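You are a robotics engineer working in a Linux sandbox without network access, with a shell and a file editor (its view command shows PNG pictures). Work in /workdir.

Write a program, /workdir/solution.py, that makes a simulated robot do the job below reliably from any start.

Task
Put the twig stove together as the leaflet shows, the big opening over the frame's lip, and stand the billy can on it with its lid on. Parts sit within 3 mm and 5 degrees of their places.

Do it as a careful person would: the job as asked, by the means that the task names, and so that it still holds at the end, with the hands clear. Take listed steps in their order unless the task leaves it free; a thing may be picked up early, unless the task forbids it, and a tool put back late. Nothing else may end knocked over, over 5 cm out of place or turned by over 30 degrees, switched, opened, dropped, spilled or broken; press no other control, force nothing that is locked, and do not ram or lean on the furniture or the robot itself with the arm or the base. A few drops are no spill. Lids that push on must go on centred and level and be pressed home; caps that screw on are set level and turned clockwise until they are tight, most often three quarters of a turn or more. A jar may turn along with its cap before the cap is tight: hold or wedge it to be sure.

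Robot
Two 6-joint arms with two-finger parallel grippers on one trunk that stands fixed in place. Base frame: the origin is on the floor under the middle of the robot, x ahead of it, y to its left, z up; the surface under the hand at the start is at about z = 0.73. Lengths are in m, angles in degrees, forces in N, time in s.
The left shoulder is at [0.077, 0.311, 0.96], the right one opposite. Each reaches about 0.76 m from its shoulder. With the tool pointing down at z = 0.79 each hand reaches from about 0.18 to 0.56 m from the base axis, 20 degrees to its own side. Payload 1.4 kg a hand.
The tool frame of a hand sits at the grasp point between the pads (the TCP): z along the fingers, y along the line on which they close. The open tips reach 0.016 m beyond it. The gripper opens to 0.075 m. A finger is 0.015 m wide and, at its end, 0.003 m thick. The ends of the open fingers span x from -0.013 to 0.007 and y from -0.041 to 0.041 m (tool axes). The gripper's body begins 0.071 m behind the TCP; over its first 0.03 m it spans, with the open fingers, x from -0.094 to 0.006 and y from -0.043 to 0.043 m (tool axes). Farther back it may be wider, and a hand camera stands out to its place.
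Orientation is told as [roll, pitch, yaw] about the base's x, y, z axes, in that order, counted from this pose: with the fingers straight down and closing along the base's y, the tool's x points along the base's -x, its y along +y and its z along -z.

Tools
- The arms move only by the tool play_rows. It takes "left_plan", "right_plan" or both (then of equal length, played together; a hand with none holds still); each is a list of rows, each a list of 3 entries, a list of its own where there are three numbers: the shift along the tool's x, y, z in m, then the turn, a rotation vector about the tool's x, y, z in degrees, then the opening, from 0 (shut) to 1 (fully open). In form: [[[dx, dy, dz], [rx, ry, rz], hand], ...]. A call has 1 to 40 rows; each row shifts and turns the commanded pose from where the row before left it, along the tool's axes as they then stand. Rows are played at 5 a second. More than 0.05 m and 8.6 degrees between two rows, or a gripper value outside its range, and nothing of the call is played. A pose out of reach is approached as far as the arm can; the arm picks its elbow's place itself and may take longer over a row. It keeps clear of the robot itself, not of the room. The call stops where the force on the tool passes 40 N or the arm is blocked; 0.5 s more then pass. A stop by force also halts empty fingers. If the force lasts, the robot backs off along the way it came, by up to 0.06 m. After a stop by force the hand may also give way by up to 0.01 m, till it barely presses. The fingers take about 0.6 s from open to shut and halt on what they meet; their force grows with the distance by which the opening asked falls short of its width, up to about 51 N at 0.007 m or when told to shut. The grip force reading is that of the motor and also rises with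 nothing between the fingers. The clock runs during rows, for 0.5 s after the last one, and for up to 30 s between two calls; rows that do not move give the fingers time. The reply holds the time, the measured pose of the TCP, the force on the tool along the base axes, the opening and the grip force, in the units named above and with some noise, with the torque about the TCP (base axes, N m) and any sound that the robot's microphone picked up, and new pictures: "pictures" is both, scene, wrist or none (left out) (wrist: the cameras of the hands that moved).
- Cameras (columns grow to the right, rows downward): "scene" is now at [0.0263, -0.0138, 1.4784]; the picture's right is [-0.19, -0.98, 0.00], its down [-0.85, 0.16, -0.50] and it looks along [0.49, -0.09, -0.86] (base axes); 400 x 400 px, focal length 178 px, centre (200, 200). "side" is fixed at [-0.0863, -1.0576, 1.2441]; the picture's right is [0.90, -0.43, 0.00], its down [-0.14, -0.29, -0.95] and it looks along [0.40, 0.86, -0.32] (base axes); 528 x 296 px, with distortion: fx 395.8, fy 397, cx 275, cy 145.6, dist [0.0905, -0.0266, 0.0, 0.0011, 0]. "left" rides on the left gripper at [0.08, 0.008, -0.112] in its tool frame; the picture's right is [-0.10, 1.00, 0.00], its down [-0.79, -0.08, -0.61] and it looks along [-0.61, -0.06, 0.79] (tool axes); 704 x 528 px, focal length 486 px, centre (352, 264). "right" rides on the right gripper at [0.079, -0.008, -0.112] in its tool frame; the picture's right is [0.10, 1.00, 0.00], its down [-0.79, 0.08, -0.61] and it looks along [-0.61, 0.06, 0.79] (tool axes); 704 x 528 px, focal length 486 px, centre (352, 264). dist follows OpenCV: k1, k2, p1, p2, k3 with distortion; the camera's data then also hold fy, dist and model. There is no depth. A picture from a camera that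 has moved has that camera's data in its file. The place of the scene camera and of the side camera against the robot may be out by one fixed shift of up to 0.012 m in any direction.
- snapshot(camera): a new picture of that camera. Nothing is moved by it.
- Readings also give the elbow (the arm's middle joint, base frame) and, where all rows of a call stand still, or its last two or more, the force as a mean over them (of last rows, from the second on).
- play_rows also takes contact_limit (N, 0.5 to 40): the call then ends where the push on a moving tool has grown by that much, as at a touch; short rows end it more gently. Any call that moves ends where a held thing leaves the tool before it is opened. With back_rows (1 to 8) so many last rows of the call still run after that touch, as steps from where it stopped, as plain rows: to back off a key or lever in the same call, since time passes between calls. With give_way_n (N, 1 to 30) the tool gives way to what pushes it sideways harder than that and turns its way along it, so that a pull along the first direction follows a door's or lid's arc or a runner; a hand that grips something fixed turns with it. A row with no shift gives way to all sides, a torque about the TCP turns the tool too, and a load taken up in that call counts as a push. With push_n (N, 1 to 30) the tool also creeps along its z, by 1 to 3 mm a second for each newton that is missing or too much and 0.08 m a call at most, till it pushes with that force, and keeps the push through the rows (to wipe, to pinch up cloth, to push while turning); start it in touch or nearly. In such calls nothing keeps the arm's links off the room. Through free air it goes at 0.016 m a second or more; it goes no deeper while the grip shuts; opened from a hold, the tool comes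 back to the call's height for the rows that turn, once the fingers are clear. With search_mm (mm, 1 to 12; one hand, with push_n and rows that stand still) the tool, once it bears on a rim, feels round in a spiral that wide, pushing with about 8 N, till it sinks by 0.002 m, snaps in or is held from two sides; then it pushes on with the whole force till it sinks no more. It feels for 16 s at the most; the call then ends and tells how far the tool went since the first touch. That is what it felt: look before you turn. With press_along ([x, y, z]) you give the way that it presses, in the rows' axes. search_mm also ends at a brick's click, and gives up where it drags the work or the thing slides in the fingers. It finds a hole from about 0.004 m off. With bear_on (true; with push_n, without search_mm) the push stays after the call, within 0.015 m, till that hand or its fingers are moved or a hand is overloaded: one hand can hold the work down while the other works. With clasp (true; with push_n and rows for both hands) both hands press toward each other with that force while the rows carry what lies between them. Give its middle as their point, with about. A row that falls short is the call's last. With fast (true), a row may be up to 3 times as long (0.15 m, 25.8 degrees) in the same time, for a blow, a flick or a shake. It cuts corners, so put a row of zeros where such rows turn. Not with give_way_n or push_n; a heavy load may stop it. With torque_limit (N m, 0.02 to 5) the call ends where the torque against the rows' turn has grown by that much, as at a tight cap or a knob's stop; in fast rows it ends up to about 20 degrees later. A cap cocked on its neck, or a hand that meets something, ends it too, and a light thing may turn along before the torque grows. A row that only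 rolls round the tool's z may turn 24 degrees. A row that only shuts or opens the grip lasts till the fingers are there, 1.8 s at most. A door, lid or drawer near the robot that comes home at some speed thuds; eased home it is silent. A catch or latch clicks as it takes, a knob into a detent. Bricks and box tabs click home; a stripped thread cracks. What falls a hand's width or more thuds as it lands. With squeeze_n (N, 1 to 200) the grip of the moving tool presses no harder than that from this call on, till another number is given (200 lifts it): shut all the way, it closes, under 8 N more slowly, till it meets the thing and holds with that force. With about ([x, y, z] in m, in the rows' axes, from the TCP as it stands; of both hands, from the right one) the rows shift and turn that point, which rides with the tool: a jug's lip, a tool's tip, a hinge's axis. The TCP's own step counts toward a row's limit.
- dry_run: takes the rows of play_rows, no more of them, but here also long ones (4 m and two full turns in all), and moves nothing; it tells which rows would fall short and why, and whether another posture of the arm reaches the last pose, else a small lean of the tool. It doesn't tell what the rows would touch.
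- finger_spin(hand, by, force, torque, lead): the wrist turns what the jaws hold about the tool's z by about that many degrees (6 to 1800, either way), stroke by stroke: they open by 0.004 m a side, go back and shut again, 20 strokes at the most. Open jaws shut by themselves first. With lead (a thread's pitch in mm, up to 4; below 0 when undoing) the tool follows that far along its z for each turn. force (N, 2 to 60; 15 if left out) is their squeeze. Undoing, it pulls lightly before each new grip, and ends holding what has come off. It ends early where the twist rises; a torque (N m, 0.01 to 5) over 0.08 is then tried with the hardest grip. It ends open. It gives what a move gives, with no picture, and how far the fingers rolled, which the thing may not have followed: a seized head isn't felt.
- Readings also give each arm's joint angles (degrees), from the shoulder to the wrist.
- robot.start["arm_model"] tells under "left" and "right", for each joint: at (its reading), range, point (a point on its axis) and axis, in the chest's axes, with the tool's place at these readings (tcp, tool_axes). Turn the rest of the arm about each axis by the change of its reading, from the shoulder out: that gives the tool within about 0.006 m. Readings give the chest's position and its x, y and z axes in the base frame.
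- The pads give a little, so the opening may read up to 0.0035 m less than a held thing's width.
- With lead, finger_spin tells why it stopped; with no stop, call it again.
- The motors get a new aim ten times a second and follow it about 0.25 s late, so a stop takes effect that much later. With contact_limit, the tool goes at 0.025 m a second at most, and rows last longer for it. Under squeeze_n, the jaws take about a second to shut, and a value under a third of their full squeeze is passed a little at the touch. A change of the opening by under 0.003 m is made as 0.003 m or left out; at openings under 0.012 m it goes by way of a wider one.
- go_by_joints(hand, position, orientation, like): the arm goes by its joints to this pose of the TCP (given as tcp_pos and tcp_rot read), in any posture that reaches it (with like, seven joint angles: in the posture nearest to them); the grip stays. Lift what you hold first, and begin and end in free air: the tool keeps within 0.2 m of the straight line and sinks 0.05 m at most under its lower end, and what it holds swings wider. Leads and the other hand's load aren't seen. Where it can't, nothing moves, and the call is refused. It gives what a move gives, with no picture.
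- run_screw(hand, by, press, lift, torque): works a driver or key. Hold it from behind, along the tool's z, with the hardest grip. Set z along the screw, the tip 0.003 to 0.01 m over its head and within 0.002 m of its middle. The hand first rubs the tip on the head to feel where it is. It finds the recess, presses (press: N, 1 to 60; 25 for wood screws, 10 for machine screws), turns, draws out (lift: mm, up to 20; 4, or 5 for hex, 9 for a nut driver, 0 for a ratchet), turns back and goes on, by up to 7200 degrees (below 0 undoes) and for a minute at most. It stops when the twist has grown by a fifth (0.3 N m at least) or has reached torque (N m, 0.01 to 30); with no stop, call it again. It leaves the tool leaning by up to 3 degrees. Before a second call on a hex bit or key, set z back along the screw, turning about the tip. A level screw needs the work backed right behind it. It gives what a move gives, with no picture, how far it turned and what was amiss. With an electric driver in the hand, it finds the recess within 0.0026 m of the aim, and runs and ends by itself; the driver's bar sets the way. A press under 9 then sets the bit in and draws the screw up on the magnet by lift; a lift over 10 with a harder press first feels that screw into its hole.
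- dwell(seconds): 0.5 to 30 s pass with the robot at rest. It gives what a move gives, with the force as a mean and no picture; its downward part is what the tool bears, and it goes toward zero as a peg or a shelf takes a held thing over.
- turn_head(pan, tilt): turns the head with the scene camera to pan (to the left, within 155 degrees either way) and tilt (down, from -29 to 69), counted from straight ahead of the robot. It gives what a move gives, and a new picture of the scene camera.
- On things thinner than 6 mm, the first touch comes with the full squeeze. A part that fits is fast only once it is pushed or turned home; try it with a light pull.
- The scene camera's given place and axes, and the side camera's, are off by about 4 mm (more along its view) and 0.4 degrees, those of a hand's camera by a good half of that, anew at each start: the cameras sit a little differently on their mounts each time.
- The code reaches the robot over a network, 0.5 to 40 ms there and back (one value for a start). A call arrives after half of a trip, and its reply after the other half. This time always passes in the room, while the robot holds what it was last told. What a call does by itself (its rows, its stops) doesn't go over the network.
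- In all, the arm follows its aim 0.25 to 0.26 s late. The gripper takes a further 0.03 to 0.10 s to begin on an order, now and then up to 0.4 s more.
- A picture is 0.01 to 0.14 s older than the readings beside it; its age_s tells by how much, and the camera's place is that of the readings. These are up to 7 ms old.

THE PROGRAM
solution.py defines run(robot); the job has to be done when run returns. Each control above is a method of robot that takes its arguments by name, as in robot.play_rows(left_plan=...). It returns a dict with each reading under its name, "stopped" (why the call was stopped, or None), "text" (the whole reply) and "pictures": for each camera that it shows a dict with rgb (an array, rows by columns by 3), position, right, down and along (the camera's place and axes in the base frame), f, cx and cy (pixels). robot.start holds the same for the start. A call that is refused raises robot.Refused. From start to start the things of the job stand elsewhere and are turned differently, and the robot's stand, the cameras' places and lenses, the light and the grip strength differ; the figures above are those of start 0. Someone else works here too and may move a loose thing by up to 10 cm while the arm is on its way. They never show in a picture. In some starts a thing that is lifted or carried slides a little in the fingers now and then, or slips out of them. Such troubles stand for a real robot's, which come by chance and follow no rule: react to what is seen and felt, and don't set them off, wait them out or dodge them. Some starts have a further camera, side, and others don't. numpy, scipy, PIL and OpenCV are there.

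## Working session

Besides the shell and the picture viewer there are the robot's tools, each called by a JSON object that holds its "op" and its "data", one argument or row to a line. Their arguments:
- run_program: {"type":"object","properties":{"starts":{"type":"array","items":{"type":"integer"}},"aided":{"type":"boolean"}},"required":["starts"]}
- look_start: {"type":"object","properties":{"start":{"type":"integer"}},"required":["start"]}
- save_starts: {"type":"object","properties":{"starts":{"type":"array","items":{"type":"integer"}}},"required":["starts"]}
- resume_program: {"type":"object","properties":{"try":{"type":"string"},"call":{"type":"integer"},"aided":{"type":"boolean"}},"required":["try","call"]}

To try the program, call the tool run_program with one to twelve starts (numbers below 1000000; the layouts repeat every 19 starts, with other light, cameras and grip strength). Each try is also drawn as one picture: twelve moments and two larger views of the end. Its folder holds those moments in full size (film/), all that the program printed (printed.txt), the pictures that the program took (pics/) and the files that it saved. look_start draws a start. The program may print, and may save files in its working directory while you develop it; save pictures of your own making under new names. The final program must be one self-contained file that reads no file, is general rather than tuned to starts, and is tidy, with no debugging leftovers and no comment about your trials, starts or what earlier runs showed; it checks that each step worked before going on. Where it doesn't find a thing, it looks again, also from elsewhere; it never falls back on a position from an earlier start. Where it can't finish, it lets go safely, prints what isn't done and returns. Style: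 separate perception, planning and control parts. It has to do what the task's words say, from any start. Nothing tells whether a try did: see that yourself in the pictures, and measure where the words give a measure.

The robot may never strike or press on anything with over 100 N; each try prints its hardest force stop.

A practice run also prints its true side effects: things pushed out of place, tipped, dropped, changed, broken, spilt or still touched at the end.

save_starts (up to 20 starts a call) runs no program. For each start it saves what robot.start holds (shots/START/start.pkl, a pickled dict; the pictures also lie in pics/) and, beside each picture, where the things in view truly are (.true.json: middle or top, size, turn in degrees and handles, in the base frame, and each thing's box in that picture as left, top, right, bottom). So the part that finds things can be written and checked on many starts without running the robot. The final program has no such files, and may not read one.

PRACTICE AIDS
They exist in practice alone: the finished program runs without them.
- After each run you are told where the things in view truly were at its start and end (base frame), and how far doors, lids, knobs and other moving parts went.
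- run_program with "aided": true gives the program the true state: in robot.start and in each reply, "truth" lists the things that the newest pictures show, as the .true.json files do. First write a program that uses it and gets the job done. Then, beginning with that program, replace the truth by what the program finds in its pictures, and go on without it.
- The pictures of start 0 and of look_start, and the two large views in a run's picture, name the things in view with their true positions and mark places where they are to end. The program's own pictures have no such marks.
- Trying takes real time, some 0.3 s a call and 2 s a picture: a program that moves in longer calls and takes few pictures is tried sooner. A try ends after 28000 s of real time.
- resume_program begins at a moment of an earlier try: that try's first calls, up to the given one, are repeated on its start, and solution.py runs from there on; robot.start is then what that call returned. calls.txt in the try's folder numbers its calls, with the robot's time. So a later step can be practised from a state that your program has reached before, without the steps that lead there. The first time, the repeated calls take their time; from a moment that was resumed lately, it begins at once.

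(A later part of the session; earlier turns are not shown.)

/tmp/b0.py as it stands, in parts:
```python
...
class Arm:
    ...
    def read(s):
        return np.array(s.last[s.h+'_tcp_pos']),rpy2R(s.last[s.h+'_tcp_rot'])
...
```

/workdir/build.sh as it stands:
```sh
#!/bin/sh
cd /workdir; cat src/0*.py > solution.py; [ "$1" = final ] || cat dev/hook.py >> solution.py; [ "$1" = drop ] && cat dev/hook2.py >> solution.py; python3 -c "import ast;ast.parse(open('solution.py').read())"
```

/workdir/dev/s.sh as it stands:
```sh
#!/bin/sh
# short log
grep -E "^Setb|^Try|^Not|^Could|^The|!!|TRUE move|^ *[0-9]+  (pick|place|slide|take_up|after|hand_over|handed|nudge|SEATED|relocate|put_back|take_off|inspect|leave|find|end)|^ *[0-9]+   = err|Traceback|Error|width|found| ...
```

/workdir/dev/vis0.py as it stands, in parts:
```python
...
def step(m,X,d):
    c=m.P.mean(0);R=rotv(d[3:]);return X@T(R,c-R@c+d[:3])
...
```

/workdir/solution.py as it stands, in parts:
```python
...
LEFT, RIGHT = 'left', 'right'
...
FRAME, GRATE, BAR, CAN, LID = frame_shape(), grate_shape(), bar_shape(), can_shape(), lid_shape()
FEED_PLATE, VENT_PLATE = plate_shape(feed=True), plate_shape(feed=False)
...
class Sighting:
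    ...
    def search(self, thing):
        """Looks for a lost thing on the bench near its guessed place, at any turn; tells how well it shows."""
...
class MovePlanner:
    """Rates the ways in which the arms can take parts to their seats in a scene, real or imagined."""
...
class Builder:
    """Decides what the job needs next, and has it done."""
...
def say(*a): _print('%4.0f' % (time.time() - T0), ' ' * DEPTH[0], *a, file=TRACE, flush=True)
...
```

```bash
cd /workdir/dev; cat hook2.py; cat cfg.json
```

```text
# ---- drop tests: a sheet is let fall on purpose; the state can be saved and taken up again ----
import json, os, re
CFG = json.load(open('/workdir/dev/cfg.json'))
START = int(re.search(r'start(\d+)', os.getcwd()).group(1))
CALLS = [0]; PICKED = []; ARMED = [None]; BUILDER = [None]
def dump_state(B, name='state.pkl'):
    W, K = B.world, B.kit; bodies = list(W.index)
    seat_id = lambda p, q: next(k for k, s in enumerate(K.step_of(p).seats) if s is q)
    pickle.dump(dict(cov=W.covariance, calls=CALLS[0],
        arms=[dict(read=a.read, errors=a.errors, opening=a.opening, mount=a.mount, tool=a.tool.local, camera=a.camera.local, lens=a.lens,
                   drive={k: v for k, v in vars(B.pilot.drives[a]).items() if k in ('command', 'aim', 'bias', 'width')}) for a in W.arms],
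        things=[(None if t.parent is None else bodies.index(t.parent), t.local, t.lost, t.home) for t in K.things],
        seats={K.things.index(p): seat_id(p, q) for p, q in B.seats.items()}, patch=PATCH[0]), open(name, 'wb'))
    say('STATE saved at call', CALLS[0])
def load_state(B, path):
    S = pickle.load(open(path, 'rb')); W, K = B.world, B.kit; bodies = list(W.index)
    W.covariance[:] = S['cov']
    for a, s in zip(W.arms, S['arms']):
        a.read, a.errors, a.opening, a.mount, a.tool.local, a.camera.local, a.lens = (s[k] for k in ('read', 'errors', 'opening', 'mount', 'tool', 'camera', 'lens'))
        a.correct(0); vars(B.pilot.drives[a]).update(s['drive'])
    for t, (p, local, lost, home) in zip(K.things, S['things']):
        t.parent, t.local, t.lost, t.home = None if p is None else bodies[p], local, lost, home
    for p, k in S['seats'].items(): B.seats[K.things[p]] = K.step_of(K.things[p]).seats[k]
    B.pilot.patch = Patch(*S['patch']); B.planner = BenchPlanner(W, B.pilot.patch)
PATCH = [None]; _pi = Patch.__init__
def pi(self, *a): PATCH[0] = a; _pi(self, *a)
Patch.__init__ = pi
_ga = Spy.__getattr__
def ga(self, n):
    g = _ga(self, n)
    def h(**k): CALLS[0] += 1; return g(**k)
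    return h
Spy.__getattr__ = ga
_bi = Builder.__init__
def bi(self, robot):
    BUILDER[0] = self
    if CFG.get('resume'):
        start = robot.start; robot.start = pickle.load(open('/workdir/shots/0/start.pkl', 'rb')); _bi(self, robot); robot.start = start
        load_state(self, CFG['resume'][str(START)])
    else: _bi(self, robot)
Builder.__init__ = bi
_pk = Fitter.pick
def pk(self, arm, part, grip):
    _pk(self, arm, part, grip)
    if part.shape.sheet and part not in PICKED:
        PICKED.append(part); plan = CFG.get('drops', {}).get(str(START))
        if plan and plan[0] == len(PICKED) - 1 and not CFG.get('resume'): ARMED[0] = (arm, plan[1])
Fitter.pick = pk
_pl = Drive._play
def pl(self, rows):
    if ARMED[0] and ARMED[0][0] is self.arm and len(rows) > 8:
        k = ARMED[0][1]; ARMED[0] = None; side = self.arm.side; say('DROP at row', k)
        plan = [[r[:3].tolist(), (r[3:] / DEG).tolist(), 0.0 if i < k else 0.13] for i, r in enumerate(rows[:k + 2])]
        self.robot.play_rows(**{side + '_plan': plan})
        reply = self.robot.play_rows(**{side + '_plan': [[[0, 0, 0], [0, 0, 0], 0.0]] * 3})
        for r in rows[k + 2:][::-1]: self.command = self.command @ inverse(twist(r))
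        self.world.take_reading(self.arm, reading(reply, side)); self.width = reply[side + '_grip_width']; self.aim = self.arm.joints
        dump_state(BUILDER[0])
        if CFG.get('look'): look_round(BUILDER[0], self)
        raise Failure('dropped on purpose')
    try: _pl(self, rows)
    except Failure:
        if self.dropped and not os.path.exists('state.pkl'): dump_state(BUILDER[0])
        raise
Drive._play = pl
def look_round(B, drive):
    part = drive.dropped; middle = (part.pose + part.holder.pose @ part.home) / 2
    B.world.put(part, None, upright(part.pose), UNKNOWN_PLACE); part.lost = True
    B.fitter.let_go(drive.arm, part)
    disc = Shape(); disc.circle((0, 0, 0), 130); disc.circle((0, 0, 30), 60)
    area = Thing('area', disc, None); area.local = on_bench(*middle[:2, 3], 0); eyes = []
    for _ in range(5):
        B.scout.view_whole(area, eyes).check([]); LOG[-1]['area'] = area.local; LOG[-1]['part'] = B.kit.things.index(part)
    B.scout._overview()
    say('TRUTH', [(x['name'], x['centre'], x['yaw'], x['tilt']) for x in TRUTH[0] if ('plate' in x['name'] or 'bar' in x['name'])])
    raise StopIteration
_jd = Builder.judge; FELL = []
def jd(self, part):
    r = _jd(self, part)
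    if r and CFG.get('stop') and part in FELL: say('SEATED', part.name); raise StopIteration
    return r
Builder.judge = jd
_rc = Builder.recover
def rc(self):
    FELL.extend(d.dropped for d in self.pilot.drives.values() if d.dropped); _rc(self)
Builder.recover = rc
{"resume": {"100": "/workdir/runs/022_start100/state.pkl", "101": "/workdir/runs/022_start101/state.pkl", "102": "/workdir/runs/022_start102/state.pkl", "103": "/workdir/runs/022_start103/state.pkl", "104": "/workdir/runs/022_start104/state.pkl", "105": "/workdir/runs/022_start105/state.pkl", "106": "/workdir/runs/022_start106/state.pkl", "107": "/workdir/runs/022_start107/state.pkl", "109": "/workdir/runs/022_start109/state.pkl", "110": "/workdir/runs/022_start110/state.pkl", "111": "/workdir/runs/022_start111/state.pkl"}, "stop": 1}
```

```bash
cd /workdir/dev; export OMP_NUM_THREADS=1; (timeout 560 python3 dry.py 0 0 1 2 3 4 5 6 7 8 9 10 11 12 > /tmp/a.txt 2>&1 &) ; timeout 560 python3 dry.py 0 13 14 15 16 17 18 > /tmp/b.txt 2>&1; sleep 20; cat /tmp/a.txt /tmp/b.txt
```

```text
0 [frame r d75 r-12] gR20/16 vL43/16 vL43/16 vL20/16 fL20/16 pL36/16 pL20/16 bR28/16 lR28/16 DONE at [489.  -4.] 11s
1 [frame r d127 r-60] [frame r d28 r12] gR36/16 vL28/16 vR36/16 vL36/16 fR28/16 pR36/16 pR28/16 bR36/16 lR36/16 DONE at [526. -22.] 26s
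2 [plate holder l d34 r9] [frame l d129 r0] gL20/16 vL36/16 vL36/15 vL36/16 fL20/16 pL28/16 pL20/16 [billy can r d0 r60] bR36/16 lL43/16 DONE at [497.  59.] 13s
3 [frame l d50 r-72] [frame l d14 r-0] gL20/16 vL36/16 vL36/14 vL36/12 fL20/16 pL20/16 pL43/16 [billy can r d0 r30] bR43/16 lR43/16 DONE at [511.  65.] 22s
4 [plate holder l d34 r18] gL10/16 vL10/16 vL28/16 vL28/16 fL43/16 pL20/16 pL20/15 bR43/16 lL28/16 DONE at [499.  99.] 7s
5 [plate holder l d36 r18] [frame r d109 r-24] gL20/16 vL20/16 vL36/15 vL36/16 fL36/14 pL28/16 pR43/16 [billy can r d0 r-60] bR43/16 lR36/16 DONE at [491.  35.] 12s
6 [plate holder l d17 r-9] [frame r d31 r24] gR20/15 vL50/16 vR36/16 vR43/16 fL36/16 pL43/16 pL43/16 bR28/16 lR36/16 DONE at [538. -76.] 21s
7 [frame l d44 r24] gR36/11 vL28/12 vR50/16 vL36/16 fR43/16 pR28/16 pR20/15 bR28/16 lR36/16 DONE at [497.   3.] 8s
8 gL20/16 vL56/12 vL20/16 vL20/16 fL20/16 pL28/15 pL10/16 [billy can r d0 r60] bR43/16 lL36/16 DONE at [511. 112.] 7s
9 gL28/15 vL56/16 vL56/16 vL56/9 fL28/16 pL43/13 pL28/16 bR36/16 lR36/16 DONE at [517.  -3.] 3s
10 [frame l d90 r-36] gR20/16 vL43/16 vR43/15 vL50/16 fR28/16 pL43/16 pR20/16 bR20/16 lR28/16 DONE at [515. -82.] 20s
11 [frame r d14 r-12] gR20/16 vL28/16 vR56/16 vR56/14 fR28/16 pR36/16 pR20/16 bR28/16 lR28/16 DONE at [503. -38.] 11s
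12 [frame r d107 r-12] gR20/16 vL36/16 vL20/16 vL36/12 fL20/16 pL28/16 pL20/16 bR20/16 lR28/16 DONE at [466.  -3.] 8s
13 [frame r d28 r60] gR20/16 vL36/16 vR36/16 vR36/16 fR36/16 pR28/16 pR10/16 bR20/16 lR28/16 DONE at [508. -93.] 15s
14 [plate holder l d34 r18] [frame r d50 r12] gR28/16 vL36/16 vL20/16 vL43/13 fL20/16 pL28/16 pR28/15 bR28/16 lR36/16 DONE at [486.  12.] 10s
15 [bar rest r d36 r0] [frame r d99 r60] [frame l d20 r0] gR36/16 [frame l d75 r48] vL36/6 vL36/16 vL43/16 fR43/16 pR43/16 pR43/16 [billy can r d40 r30] bR50/16 lL50/16 DONE at [572.  57.] 116s
16 [plate holder l d12 r18] [frame l d31 r-48] [frame l d82 r-120] [frame l d31 r12] [grate r d40 r60] gL36/16 [frame l d44 r0] [frame l d59 r-12] vL28/16 vL50/11 vL28/16 fL50/16 pL36/14 pR20/16 [billy can r d57 r-30] bR50/16 lR28/16 DONE at [498. -29.] 57s
17 [frame r d59 r-60] gR20/16 vL20/16 vR36/16 vL20/16 fL28/16 pL20/16 pL28/16 bR20/16 lR28/16 DONE at [469.  -1.] 9s
18 [plate holder l d27 r-9] [frame l d58 r36] [frame l d31 r-0] gL20/16 vL20/16 vL36/16 vL28/16 fL43/16 pL28/16 pL10/12 bR43/16 lL43/16 DONE at [515.  82.] 25s
```

```bash
cd /workdir; cat > dev/hook3.py <<'E'

# ---- forces a handover of a vent plate ----
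import os, re
START = int(re.search(r'start(\d+)', os.getcwd()).group(1))
if START in (120, 121, 122):
    _mv, _pks, _ns, _jg = MovePlanner.move, MovePlanner.picks, Builder.needed_stroke, Builder.judge
    ON = [False]
    def mv(self, arm, part, picks, step, k, scene, any_turn=False):
        r = _mv(self, arm, part, picks, step, k, scene, any_turn)
        return r._replace(merit=-20) if ON[0] and part.shape is VENT_PLATE and arm.side == LEFT and step.base.shape is FRAME else r
    def pks(self, arm, part, scene):
        t, m = _pks(self, arm, part, scene)
        return (t[:0], m[:0]) if ON[0] and part.shape is VENT_PLATE and arm.side == RIGHT and part in scene else (t, m)
    def ns(self, steps): return None if ON[0] else _ns(self, steps)
    def jg(self, part):
        r = _jg(self, part); n = sum(p.shape is VENT_PLATE for p in self.seats)
        if n == 2: say('SEATED'); raise StopIteration
        ON[0] = n == 1
        return r
    MovePlanner.move, MovePlanner.picks, Builder.needed_stroke, Builder.judge = mv, pks, ns, jg
E
./build.sh; cat dev/hook3.py >> solution.py; python3 -c "import ast;ast.parse(open('solution.py').read())"
```

```text
(no output)
```

{"op": "run_program", "data": {
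  "starts": [120,121,91,66,67,62],
  "aided": true
}}

```text
start 120: the program ran to its end; ended at 578 s after 265 calls; force stops 0; side effects: none; picture: runs/034_start120/film.png
truly, at the start (base frame, m): stove frame middle [0.532, -0.053, 0.78], turned -80.0 degrees; fire grate middle [0.375, -0.254, 0.749], turned 66.0 degrees; feed plate middle [0.474, 0.194, 0.786], turned -128.0 degrees; vent plate middle [0.513, 0.163, 0.786], turned -128.0 degrees; vent plate middle [0.552, 0.132, 0.786], turned -128.0 degrees; vent plate middle [0.592, 0.102, 0.786], turned -128.0 degrees; pot bar middle [0.354, -0.079, 0.747], turned -79.0 degrees; pot bar middle [0.395, -0.071, 0.747], turned -79.0 degrees; billy can middle [0.511, -0.249, 0.764], turned -91.0 degrees; billy lid middle [0.479, -0.394, 0.745], turned 77.0 degrees; flower head middle [0.307, 0.425, 0.738], turned -86.0 degrees; flower head middle [0.307, 0.36, 0.738], turned -95.0 degrees; bar rest middle [0.374, -0.075, 0.738], turned -79.0 degrees; flower head middle [0.37, 0.425, 0.738], turned 93.0 degrees; flower head middle [0.37, 0.36, 0.738], turned -86.0 degrees; cell tray middle [0.355, 0.565, 0.739], turned -92.0 degrees
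truly, at the end (base frame, m): stove frame middle [0.532, -0.054, 0.78], turned -80.0 degrees; fire grate middle [0.55, -0.052, 0.761], turned 99.0 degrees; feed plate middle [0.489, 0.191, 0.786], turned -140.0 degrees; vent plate middle [0.558, -0.102, 0.792], turned 10.0 degrees; vent plate middle [0.6, -0.042, 0.792], turned 100.0 degrees; vent plate middle [0.582, 0.14, 0.753], turned -141.0 degrees; pot bar middle [0.354, -0.079, 0.747], turned -79.0 degrees; pot bar middle [0.395, -0.071, 0.747], turned -79.0 degrees; billy can middle [0.511, -0.249, 0.764], turned -91.0 degrees; billy lid middle [0.479, -0.394, 0.745], turned 77.0 degrees; bar rest middle [0.374, -0.075, 0.738], turned -79.0 degrees; plate holder middle [0.535, 0.137, 0.741], turned -140.0 degrees; stove leaflet middle [0.789, 0.024, 0.863], turned -93.0 degrees; drier end middle [0.542, 0.342, 0.828], turned -90.0 degrees; drier end middle [0.542, 0.398, 0.828], turned 90.0 degrees; end holder middle [0.542, 0.37, 0.743], turned -90.0 degrees
Setback: the left arm was stopped (stopped in row 6 (left hand): the held thing left the tool; the commanded pose is now the measured one).
Setback: the left arm does not reach that far.
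Setback: no hand can look at the vent plate.
Setback: no hand can look at the vent plate.
Setback: no hand can look at the vent plate.
Setback: no hand can look at the vent plate.
Setback: no hand can look at the vent plate.

start 121: the program ran to its end; ended at 439 s after 220 calls; force stops 0; side effects: none; picture: runs/034_start121/film.png
truly, at the start (base frame, m): stove frame middle [0.528, 0.004, 0.78], turned -146.0 degrees; fire grate middle [0.431, -0.194, 0.749], turned -66.0 degrees; feed plate middle [0.425, 0.195, 0.786], turned -87.0 degrees; vent plate middle [0.475, 0.198, 0.786], turned -87.0 degrees; vent plate middle [0.525, 0.2, 0.786], turned -87.0 degrees; vent plate middle [0.575, 0.203, 0.786], turned -87.0 degrees; pot bar middle [0.305, 0.003, 0.747], turned -79.0 degrees; pot bar middle [0.346, 0.012, 0.747], turned -79.0 degrees; billy can middle [0.589, -0.193, 0.764], turned 174.0 degrees; billy lid middle [0.44, -0.324, 0.745], turned 5.0 degrees; flower head middle [0.307, 0.475, 0.738], turned -86.0 degrees; bar rest middle [0.325, 0.008, 0.738], turned -79.0 degrees; flower head middle [0.307, 0.41, 0.738], turned -95.0 degrees; flower head middle [0.37, 0.475, 0.738], turned 93.0 degrees; flower head middle [0.37, 0.41, 0.738], turned -86.0 degrees; cell tray middle [0.355, 0.615, 0.739], turned -92.0 degrees
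truly, at the end (base frame, m): stove frame middle [0.453, 0.031, 0.78], turned -170.0 degrees; fire grate middle [0.455, 0.013, 0.761], turned 10.0 degrees; feed plate middle [0.425, 0.195, 0.786], turned -87.0 degrees; vent plate middle [0.475, 0.198, 0.786], turned -87.0 degrees; vent plate middle [0.464, -0.038, 0.792], turned 9.0 degrees; vent plate middle [0.405, 0.005, 0.792], turned -80.0 degrees; pot bar middle [0.305, 0.003, 0.747], turned -79.0 degrees; pot bar middle [0.346, 0.012, 0.747], turned -79.0 degrees; billy can middle [0.589, -0.193, 0.764], turned 174.0 degrees; billy lid middle [0.44, -0.324, 0.745], turned 5.0 degrees; bar rest middle [0.325, 0.008, 0.738], turned -79.0 degrees; plate holder middle [0.502, 0.199, 0.741], turned -87.0 degrees; stove leaflet middle [0.793, -0.028, 0.863], turned -84.0 degrees; drier end middle [0.542, 0.392, 0.828], turned -90.0 degrees; flower head middle [0.433, 0.41, 0.738], turned 93.0 degrees; flower head middle [0.37, 0.41, 0.738], turned -86.0 degrees

start 91: the program ran to its end; ended at 928 s after 460 calls; force stops 0; side effects: none; picture: runs/034_start91/film.png
truly, at the start (base frame, m): stove frame middle [0.64, -0.028, 0.78], turned -71.0 degrees; fire grate middle [0.543, -0.188, 0.749], turned -83.0 degrees; feed plate middle [0.409, 0.166, 0.786], turned -73.0 degrees; vent plate middle [0.456, 0.181, 0.786], turned -73.0 degrees; vent plate middle [0.504, 0.195, 0.786], turned -73.0 degrees; vent plate middle [0.552, 0.21, 0.786], turned -73.0 degrees; pot bar middle [0.456, 0.008, 0.747], turned -98.0 degrees; pot bar middle [0.497, 0.003, 0.747], turned -98.0 degrees; billy can middle [0.662, -0.198, 0.764], turned -89.0 degrees; billy lid middle [0.397, -0.282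, 0.745], turned 20.0 degrees; bar rest middle [0.476, 0.005, 0.738], turned -98.0 degrees; flower head middle [0.407, 0.475, 0.738], turned -86.0 degrees; flower head middle [0.407, 0.41, 0.738], turned -95.0 degrees; flower head middle [0.47, 0.475, 0.738], turned 93.0 degrees; flower head middle [0.47, 0.41, 0.738], turned -86.0 degrees; cell tray middle [0.455, 0.615, 0.739], turned -92.0 degrees
truly, at the end (base frame, m): stove frame middle [0.422, -0.11, 0.78], turned -20.0 degrees; fire grate middle [0.43, -0.095, 0.761], turned -20.0 degrees; feed plate middle [0.411, -0.142, 0.792], turned -20.0 degrees; vent plate middle [0.478, -0.111, 0.792], turned -110.0 degrees; vent plate middle [0.447, -0.045, 0.792], turned -20.0 degrees; vent plate middle [0.38, -0.075, 0.792], turned -110.0 degrees; pot bar middle [0.438, -0.07, 0.843], turned -20.0 degrees; pot bar middle [0.422, -0.116, 0.843], turned -20.0 degrees; billy can middle [0.446, -0.101, 0.892], turned -20.0 degrees; billy lid middle [0.427, -0.093, 0.934], turned 0.0 degrees; flower head middle [0.407, 0.41, 0.738], turned -95.0 degrees; flower head middle [0.407, 0.475, 0.738], turned -86.0 degrees; flower head middle [0.47, 0.41, 0.738], turned -86.0 degrees; flower head middle [0.47, 0.475, 0.738], turned 93.0 degrees; flower head middle [0.533, 0.41, 0.738], turned 93.0 degrees; flower head middle [0.533, 0.475, 0.738], turned -95.0 degrees
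The stove is built.

start 66: the program ran to its end; ended at 675 s after 369 calls; force stops 0; side effects: none; picture: runs/034_start66/film.png
truly, at the start (base frame, m): stove frame middle [0.499, -0.004, 0.78], turned -87.0 degrees; fire grate middle [0.356, -0.158, 0.749], turned 22.0 degrees; feed plate middle [0.408, 0.182, 0.786], turned -81.0 degrees; vent plate middle [0.458, 0.19, 0.786], turned -81.0 degrees; vent plate middle [0.507, 0.198, 0.786], turned -81.0 degrees; vent plate middle [0.556, 0.205, 0.786], turned -81.0 degrees; pot bar middle [0.305, 0.164, 0.747], turned -96.0 degrees; pot bar middle [0.346, 0.159, 0.747], turned -96.0 degrees; billy can middle [0.524, -0.159, 0.764], turned 18.0 degrees; billy lid middle [0.392, -0.325, 0.745], turned 114.0 degrees; flower head middle [0.307, 0.46, 0.738], turned -95.0 degrees; flower head middle [0.307, 0.525, 0.738], turned -86.0 degrees; flower head middle [0.37, 0.46, 0.738], turned -86.0 degrees; flower head middle [0.37, 0.525, 0.738], turned 93.0 degrees; flower head middle [0.433, 0.46, 0.738], turned 93.0 degrees; flower head middle [0.433, 0.525, 0.738], turned -95.0 degrees
truly, at the end (base frame, m): stove frame middle [0.388, 0.008, 0.78], turned -87.0 degrees; fire grate middle [0.405, 0.009, 0.761], turned -87.0 degrees; feed plate middle [0.354, 0.006, 0.792], turned -87.0 degrees; vent plate middle [0.409, -0.043, 0.792], turned 3.0 degrees; vent plate middle [0.457, 0.013, 0.792], turned -87.0 degrees; vent plate middle [0.403, 0.061, 0.792], turned 3.0 degrees; pot bar middle [0.43, 0.01, 0.843], turned -86.0 degrees; pot bar middle [0.381, 0.008, 0.843], turned -87.0 degrees; billy can middle [0.406, -0.01, 0.892], turned -87.0 degrees; billy lid middle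 [0.404, 0.011, 0.934], turned -93.0 degrees; flower head middle [0.307, 0.46, 0.738], turned -95.0 degrees; flower head middle [0.37, 0.46, 0.738], turned -86.0 degrees; flower head middle [0.307, 0.525, 0.738], turned -86.0 degrees; flower head middle [0.37, 0.525, 0.738], turned 93.0 degrees; flower head middle [0.433, 0.46, 0.738], turned 93.0 degrees; flower head middle [0.433, 0.525, 0.738], turned -95.0 degrees
The stove is built.

start 67: the program ran to its end; ended at 773 s after 420 calls; force stops 0; side effects: none; picture: runs/034_start67/film.png
truly, at the start (base frame, m): stove frame middle [0.582, -0.027, 0.78], turned 27.0 degrees; fire grate middle [0.369, -0.161, 0.749], turned -81.0 degrees; feed plate middle [0.379, 0.176, 0.786], turned -82.0 degrees; vent plate middle [0.429, 0.183, 0.786], turned -82.0 degrees; vent plate middle [0.478, 0.19, 0.786], turned -82.0 degrees; vent plate middle [0.528, 0.196, 0.786], turned -82.0 degrees; pot bar middle [0.386, -0.017, 0.747], turned -91.0 degrees; pot bar middle [0.428, -0.018, 0.747], turned -91.0 degrees; billy can middle [0.505, -0.258, 0.764], turned -92.0 degrees; billy lid middle [0.375, -0.319, 0.745], turned 33.0 degrees; plate holder middle [0.456, 0.186, 0.741], turned -82.0 degrees; bar rest middle [0.407, -0.017, 0.738], turned -91.0 degrees; flower head middle [0.357, 0.41, 0.738], turned -95.0 degrees; flower head middle [0.42, 0.41, 0.738], turned -86.0 degrees; flower head middle [0.483, 0.41, 0.738], turned 93.0 degrees; drier end middle [0.592, 0.392, 0.828], turned -90.0 degrees
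truly, at the end (base frame, m): stove frame middle [0.535, 0.045, 0.78], turned 98.0 degrees; fire grate middle [0.518, 0.044, 0.761], turned -81.0 degrees; feed plate middle [0.569, 0.05, 0.792], turned -82.0 degrees; vent plate middle [0.525, -0.009, 0.792], turned 8.0 degrees; vent plate middle [0.51, 0.094, 0.792], turned 8.0 degrees; vent plate middle [0.466, 0.035, 0.792], turned -82.0 degrees; pot bar middle [0.542, 0.047, 0.843], turned -82.0 degrees; pot bar middle [0.493, 0.04, 0.843], turned -82.0 degrees; billy can middle [0.514, 0.063, 0.892], turned 99.0 degrees; billy lid middle [0.517, 0.044, 0.934], turned 32.0 degrees; flower head middle [0.357, 0.41, 0.738], turned -95.0 degrees; flower head middle [0.357, 0.475, 0.738], turned -86.0 degrees; flower head middle [0.42, 0.41, 0.738], turned -86.0 degrees; flower head middle [0.42, 0.475, 0.738], turned 93.0 degrees; flower head middle [0.483, 0.41, 0.738], turned 93.0 degrees; flower head middle [0.483, 0.475, 0.738], turned -95.0 degrees
The stove is built.

start 62: the program ran to its end; ended at 1754 s after 981 calls; force stops 0; side effects: none; picture: runs/034_start62/film.png
truly, at the start (base frame, m): stove frame middle [0.578, -0.038, 0.78], turned 129.0 degrees; fire grate middle [0.401, -0.109, 0.749], turned -88.0 degrees; feed plate middle [0.481, 0.231, 0.786], turned -80.0 degrees; vent plate middle [0.53, 0.24, 0.786], turned -80.0 degrees; vent plate middle [0.579, 0.249, 0.786], turned -80.0 degrees; vent plate middle [0.629, 0.258, 0.786], turned -80.0 degrees; pot bar middle [0.349, 0.046, 0.747], turned -96.0 degrees; pot bar middle [0.391, 0.042, 0.747], turned -96.0 degrees; billy can middle [0.554, -0.241, 0.764], turned -106.0 degrees; billy lid middle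 [0.406, -0.257, 0.745], turned 93.0 degrees; flower head middle [0.357, 0.46, 0.738], turned -95.0 degrees; flower head middle [0.357, 0.525, 0.738], turned -86.0 degrees; flower head middle [0.42, 0.46, 0.738], turned -86.0 degrees; flower head middle [0.42, 0.525, 0.738], turned 93.0 degrees; flower head middle [0.483, 0.46, 0.738], turned 93.0 degrees; flower head middle [0.483, 0.525, 0.738], turned -95.0 degrees
truly, at the end (base frame, m): stove frame middle [0.494, 0.044, 0.78], turned 105.0 degrees; fire grate middle [0.477, 0.041, 0.761], turned -75.0 degrees; feed plate middle [0.527, 0.053, 0.792], turned -75.0 degrees; vent plate middle [0.49, -0.01, 0.792], turned 14.0 degrees; vent plate middle [0.464, 0.091, 0.792], turned 15.0 degrees; vent plate middle [0.426, 0.027, 0.792], turned -75.0 degrees; pot bar middle [0.5, 0.046, 0.843], turned -75.0 degrees; pot bar middle [0.455, 0.035, 0.843], turned -75.0 degrees; billy can middle [0.42, -0.102, 0.764], turned 104.0 degrees; billy lid middle [0.406, -0.257, 0.745], turned 93.0 degrees; flower head middle [0.357, 0.46, 0.738], turned -95.0 degrees; flower head middle [0.357, 0.525, 0.738], turned -86.0 degrees; flower head middle [0.42, 0.46, 0.738], turned -86.0 degrees; flower head middle [0.42, 0.525, 0.738], turned 93.0 degrees; flower head middle [0.483, 0.46, 0.738], turned 93.0 degrees; flower head middle [0.483, 0.525, 0.738], turned -95.0 degrees
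Setback: the billy can is not seated.
Not done; not in place: billy can, lid.
```

```bash
cd /workdir/dev; ./s.sh 034_start62 140 | sed -n '/pot bar/,$p' | tail -80
```

```text
 750  inspect
 776   = err [ 0.6 -0.4  0.7] [ 0.1 -0.  -0.6] TRUE [ 0.3 -0.5  0. ] yaw 0 tilt 0 [0, 7]
 776  take_off billy can
 790     width 4.4
 793  put_back left
 804  relocate billy can 
 813  pick left pot bar tilt20
 825    width 1.5
 829  place left pot bar  at[  0.  24. 104.]
 870   = err [-0.4 -0.3  0.2] [-0.3  0.   0. ] TRUE [-0.  -0.8  0. ] yaw 0 tilt 0 
 870  pick left billy can tilt20
 879    width 4.4
 882  place left billy can  at[  0.   0. 128.]
 946   = err [0.2 0.4 0.4] [ 0.   0.2 -0.3] TRUE [0.6 0.4 0. ] yaw 0 tilt 0 [2, 10]
 946  inspect
 971   = err [-0.1  0.4  0.8] [-0.2 -0.1 -0.7] TRUE [0.6 0.4 0. ] yaw 0 tilt 0 [2, 10]
 971  take_off billy can
 983     width 4.4
 986  put_back left
 996  relocate billy can 
1005  pick left pot bar tilt20
1016    width 1.5
1020  place left pot bar  at[  0.  24. 104.]
1058   = err [ 0.8 -0.1  0.2] [-0.3 -0.  -0. ] TRUE [ 0.9 -1.   0. ] yaw 0 tilt 0 
1058  pick left billy can tilt20
1070    width 4.4
1073  place left billy can  at[  0.   0. 128.]
1107   = err [ 0.2 -1.3  0.3] [ 0.1  0.2 -0.3] TRUE [ 0.1 -1.5  0. ] yaw 0 tilt 0 [0, 0]
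1108  inspect
1136   = err [ 0.2 -1.3  0.5] [0.1 0.  0. ] TRUE [ 0.1 -1.5  0. ] yaw 0 tilt 0 [0, 0]
1136  take_off billy can
1150     width 4.4
1153  put_back left
1163  relocate billy can 
1172  pick left pot bar tilt28
1182    width 1.5
1186  place left pot bar  at[  0. -24. 104.]
1224   = err [ 0.1 -0.5  0.4] [-0.  0. -0.] TRUE [ 0.5 -0.3  0. ] yaw 0 tilt 0 
1224  pick left billy can tilt20
1236    width 4.1
1239  place left billy can  at[  0.   0. 128.]
1314   = err [ 1.  -2.2  0.5] [-0.2 -0.3  0.2] TRUE [ 0.4 -0.9  0. ] yaw 1 tilt 0 [0, 13]
Setback: the billy can is not seated.
1314  pick left billy can tilt20
1327    width 4.4
1331  place left billy can  at[  0.   0. 128.]
1420   = err [ 0.6 -0.8  0.5] [0.1 0.3 0.4] TRUE [ 0.4 -0.9  0. ] yaw 1 tilt 0 [0, 13]
1420  inspect
1452   = err [ 0.4 -1.   0.5] [-0.1  0.1 -0.2] TRUE [ 0.4 -0.9  0. ] yaw 1 tilt 0 [0, 13]
1453  take_off billy can
1466     width 4.4
1469  put_back left
1483  relocate billy can 
1491  pick left pot bar tilt20
1500    width 1.5
1504  place left pot bar  at[  0.  24. 104.]
1549   = err [-0.  -0.1  0.4] [-0.5  0.  -0. ] TRUE [-0.  -0.8  0. ] yaw 0 tilt 0 
1549  pick left billy can tilt20
1559    width 4.4
1562  place left billy can  at[  0.   0. 128.]
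1623   = err [-1.3 -1.1  0.6] [-0.1 -0.2 -0.2] TRUE [-0.9 -1.6  0. ] yaw 1 tilt 0 [2, 0]
1623  inspect
1655   = err [-1.2 -1.6  0.6] [-0.2 -0.1  0.3] TRUE [-0.9 -1.6  0. ] yaw 1 tilt 0 [2, 0]
1655  take_off billy can
1668     width 4.1
1671  put_back left
1683  relocate billy can 
1691  pick left pot bar tilt28
1703    width 3.3
1705   TRUE move of stove frame [-2.  0.  3.] 104.0
1707  place left pot bar  at[  0. -24. 104.]
1710    TRUE move of stove frame [-3.  2.  1.] 105.0
1713    TRUE move of stove frame [-11.   4.  -4.] 104.0
1713    TRUE move of bar rest [-3.  0.  0.] -93.0
1753   = err [-0.1 -0.4  0.3] [-0.6  0.1 -0. ] TRUE [ 0.2 -1.3  0. ] yaw 0 tilt 0 
1754  pick left billy can tilt20
1765    width 4.4
1767  leave
Not done; not in place: billy can, lid.
1779  end
```

```bash
cd /workdir/dev; ./s.sh 034_start120 150 | tail -40; echo; ./s.sh 034_start121 150 | tail -22;  echo; ./s.sh 034_start91 150
```

```text
 202   = err [-0.8  0.2  0.6] [-0.3 -0.  -0. ] TRUE [-1.   0.9  0.2] yaw 0 tilt 0 
 203  pick left vent plate tilt56
 220    width 2.3
 225  place left vent plate  at[ 0. 52. 12.]
 311   = err [ 0.6  0.4 -0.2] [ 0.3 -0.1  0.1] TRUE [0.2 1.1 0. ] yaw 0 tilt 0 
 311  take_off vent plate
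 327     width 2.3
 335  hand_over left vent plate 
 340   TEXT t: 263.6 / left_tcp_pos: [0.5921, 0.1077, 0.9251] / left_tcp_rot: [-23.1, -35.6, 54.4] / left_contact_force: [1.7, -1.3, -0.4] / left_mome
 340   !! stopped in row 6 (left hand): the held thing left the tool; the commanded pose is now the measured one []
Setback: the left arm was stopped (stopped in row 6 (left hand): the held thing left the tool; the commanded pose is now the measured one).
 343  relocate vent plate 
 403    likeliest 123
 403    found at[566. 161. 754.] slope 1  [([0.517, 0.158, 0.786], 5), ([0.6, -0.042, 0.792], 0), ([0.582, 0.14, 0.753], 90)]
 404  take_off vent plate
 425     width 2.3
 431  hand_over left vent plate 
 478   width 2.1
Setback: the left arm does not reach that far.
 481  relocate vent plate 
Setback: no hand can look at the vent plate.
 483  relocate vent plate 
Setback: no hand can look at the vent plate.
 485  relocate vent plate 
Setback: no hand can look at the vent plate.
 488  relocate vent plate 
Setback: no hand can look at the vent plate.
 491  relocate vent plate 
Setback: no hand can look at the vent plate.
 494  relocate vent plate 
 518  hand_over right vent plate 
 549   width 2.1
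 553  relocate vent plate 
 577  hand_over left vent plate 
 615   width 2.3
 620  relocate vent plate 
 635  place right vent plate  at[52. -0. 12.]
 710   = err [-0.   0.   0.4] [-0.2  0.   0.2] TRUE [-0.7  0.2  0. ] yaw 0 tilt 0 
 710  SEATED
 710  end

 139    width 6.6
 143  place right grate  at[ 0.  0. 12.]
 228   = err [0.5 0.3 1.3] [-0.2  0.1  0.2] TRUE [1.2 0.1 0.2] yaw 0 tilt 0 
 229  pick left vent plate tilt28
 247    width 2.1
 257  place left vent plate  at[52. -0. 12.]
 330   = err [ 0.3 -0.  -0.1] [-0.3  0.1  0. ] TRUE [-0.7  0.2  0. ] yaw 0 tilt 0 
 330  take_off vent plate
 348     width 2.1
 357  hand_over left vent plate 
 393   width 1.8
 399  relocate vent plate 
 414  hand_over right vent plate 
 445   width 1.8
 449  relocate vent plate 
 459  hand_over left vent plate 
 497   width 2.1
 502  relocate vent plate 
 518  place right vent plate  at[ 0. 52. 12.]
 571   = err [-0.1  0.5 -0.5] [ 0.6  0.1 -0.1] TRUE [-1.1  0.1  0. ] yaw -1 tilt 0 
 571  SEATED
 571  end

   4  find frame 
  15  find lid 
  18  find billy can 
  30  find plate holder 
  57  find bar rest 
  65  find grate 
 112  slide bar rest by right/pot bar m12 d[-23.4  12.3] r-9
 133    width 1.4
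 136   TRUE move of bar rest [-22.  11.   0.] -106.0
 137   TRUE move of bar rest [-6.  0.  0.] -106.0
 140  relocate bar rest 
 162  slide frame by right/frame m13 d[-98.   0.] r48
 178    width 13.9
 184   TRUE move of stove frame [-79. -10.   0.] -26.0
 186   TRUE move of stove frame [-5. -1.  0.] -24.0
 188   TRUE move of stove frame [-3. -2.  0.] -24.0
 192  relocate frame 
 205  pick right grate tilt36
 217    width 6.7
 220  place right grate  at[ 0.  0. 12.]
 295   = err [-1.   0.8  0.7] [-0.  -0.   0.2] TRUE [-0.8  0.1  0.2] yaw 0 tilt 0 
 339  pick right vent plate tilt56
 368    width 2.2
 389  slide frame by left/frame m11 d[-42. -98.] r24
 448    width 13.9
 457   TRUE move of stove frame [-20. -87.   0.] 2.0
 462   TRUE move of stove frame [-4. -4.  0.] 2.0
 466   TRUE move of stove frame [-3. -3.  0.] 2.0
 474  relocate frame 
 499  slide bar rest by left/pot bar m13 d[29.9 25. ] r19
 528    width 1.4
 533   TRUE move of bar rest [30. 10.  0.] -89.0
 535   TRUE move of bar rest [5. 1. 0.] -87.0
 539  relocate bar rest 
 549  slide frame by left/frame m14 d[-98.  14.] r-24
 572    width 13.9
 581   TRUE move of stove frame [-73.  20.   0.] -17.0
 587   TRUE move of stove frame [-24.   6.   0.] -19.0
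 592   TRUE move of stove frame [-7. -3.  0.] -20.0
 598  relocate frame 
 606  place right vent plate  at[52. -0. 12.]
 671   = err [-0.  -0.1  0. ] [-0.1 -0.2 -0.1] TRUE [0.1 0.  0. ] yaw 0 tilt 0 
 671  pick left vent plate tilt28
 681    width 2.2
 686  place left vent plate  at[ 0. 52. 12.]
 747   = err [ 0.1 -0.   0.1] [-0.  -0.1  0. ] TRUE [ 1.3 -0.4  0. ] yaw 0 tilt 0 
 747  pick left vent plate tilt8
 757    width 2.2
 761  place left vent plate  at[-52.   0.  12.]
 836   = err [-0.   0.   0.2] [ 0.1  0.  -0.1] TRUE [-0.5  0.6  0. ] yaw -1 tilt 0 
 837  pick left feed plate tilt36
 846    width 2.0
 850  place left feed plate  at[  0. -52.  12.]
 896   = err [-0.2 -0.   0. ] [-0.1  0.1 -0.2] TRUE [0.6 0.2 0. ] yaw 0 tilt 0 
 896  pick left pot bar tilt28
 905    TRUE move of bar rest [ 3. -1.  0.] -88.0
 905    width 1.3
 908  place left pot bar  at[  0.  24. 104.]
 956   = err [-0.6 -0.6  0.6] [-0.2 -0.  -0.1] TRUE [-1.4 -1.1  0. ] yaw 0 tilt 0 
 956  pick left pot bar tilt28
 966    width 1.3
 968   TRUE move of bar rest [-4.  0.  0.] -87.0
 969  place left pot bar  at[  0. -24. 104.]
1024   = err [-1.9 -0.4  0.4] [ 0.1  0.1 -0. ] TRUE [-2.1 -0.4  0. ] yaw 0 tilt 0 
1024  pick right billy can tilt36
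1037    width 4.0
1040  place right billy can  at[  0.   0. 128.]
1084   = err [-1.  -0.9  0.5] [ 0.  -0.1 -0.2] TRUE [-1.  -1.3  0. ] yaw 0 tilt 0 [0, 0]
1084  inspect
1101   = err [-0.9 -0.9  0.5] [ 0.1 -0.2  0.4] TRUE [-1.  -1.3  0. ] yaw 0 tilt 0 [0, 0]
1101  pick right lid tilt20
1109    width 18.5
1111  place right lid  at[ 0.  0. 61.]
1152   = err [ 0.1  0.8 -0.3] [-0.   0.3  0. ] TRUE [-0.1  1.   0. ] yaw 20 tilt 0 [0, 0]
1152  inspect
1167   = err [ 0.5  1.1 -0.8] [ 0.1  0.4 -0. ] TRUE [-0.1  1.   0. ] yaw 20 tilt 0 [0, 0]
1167  leave
The stove is built.
1171  end
```

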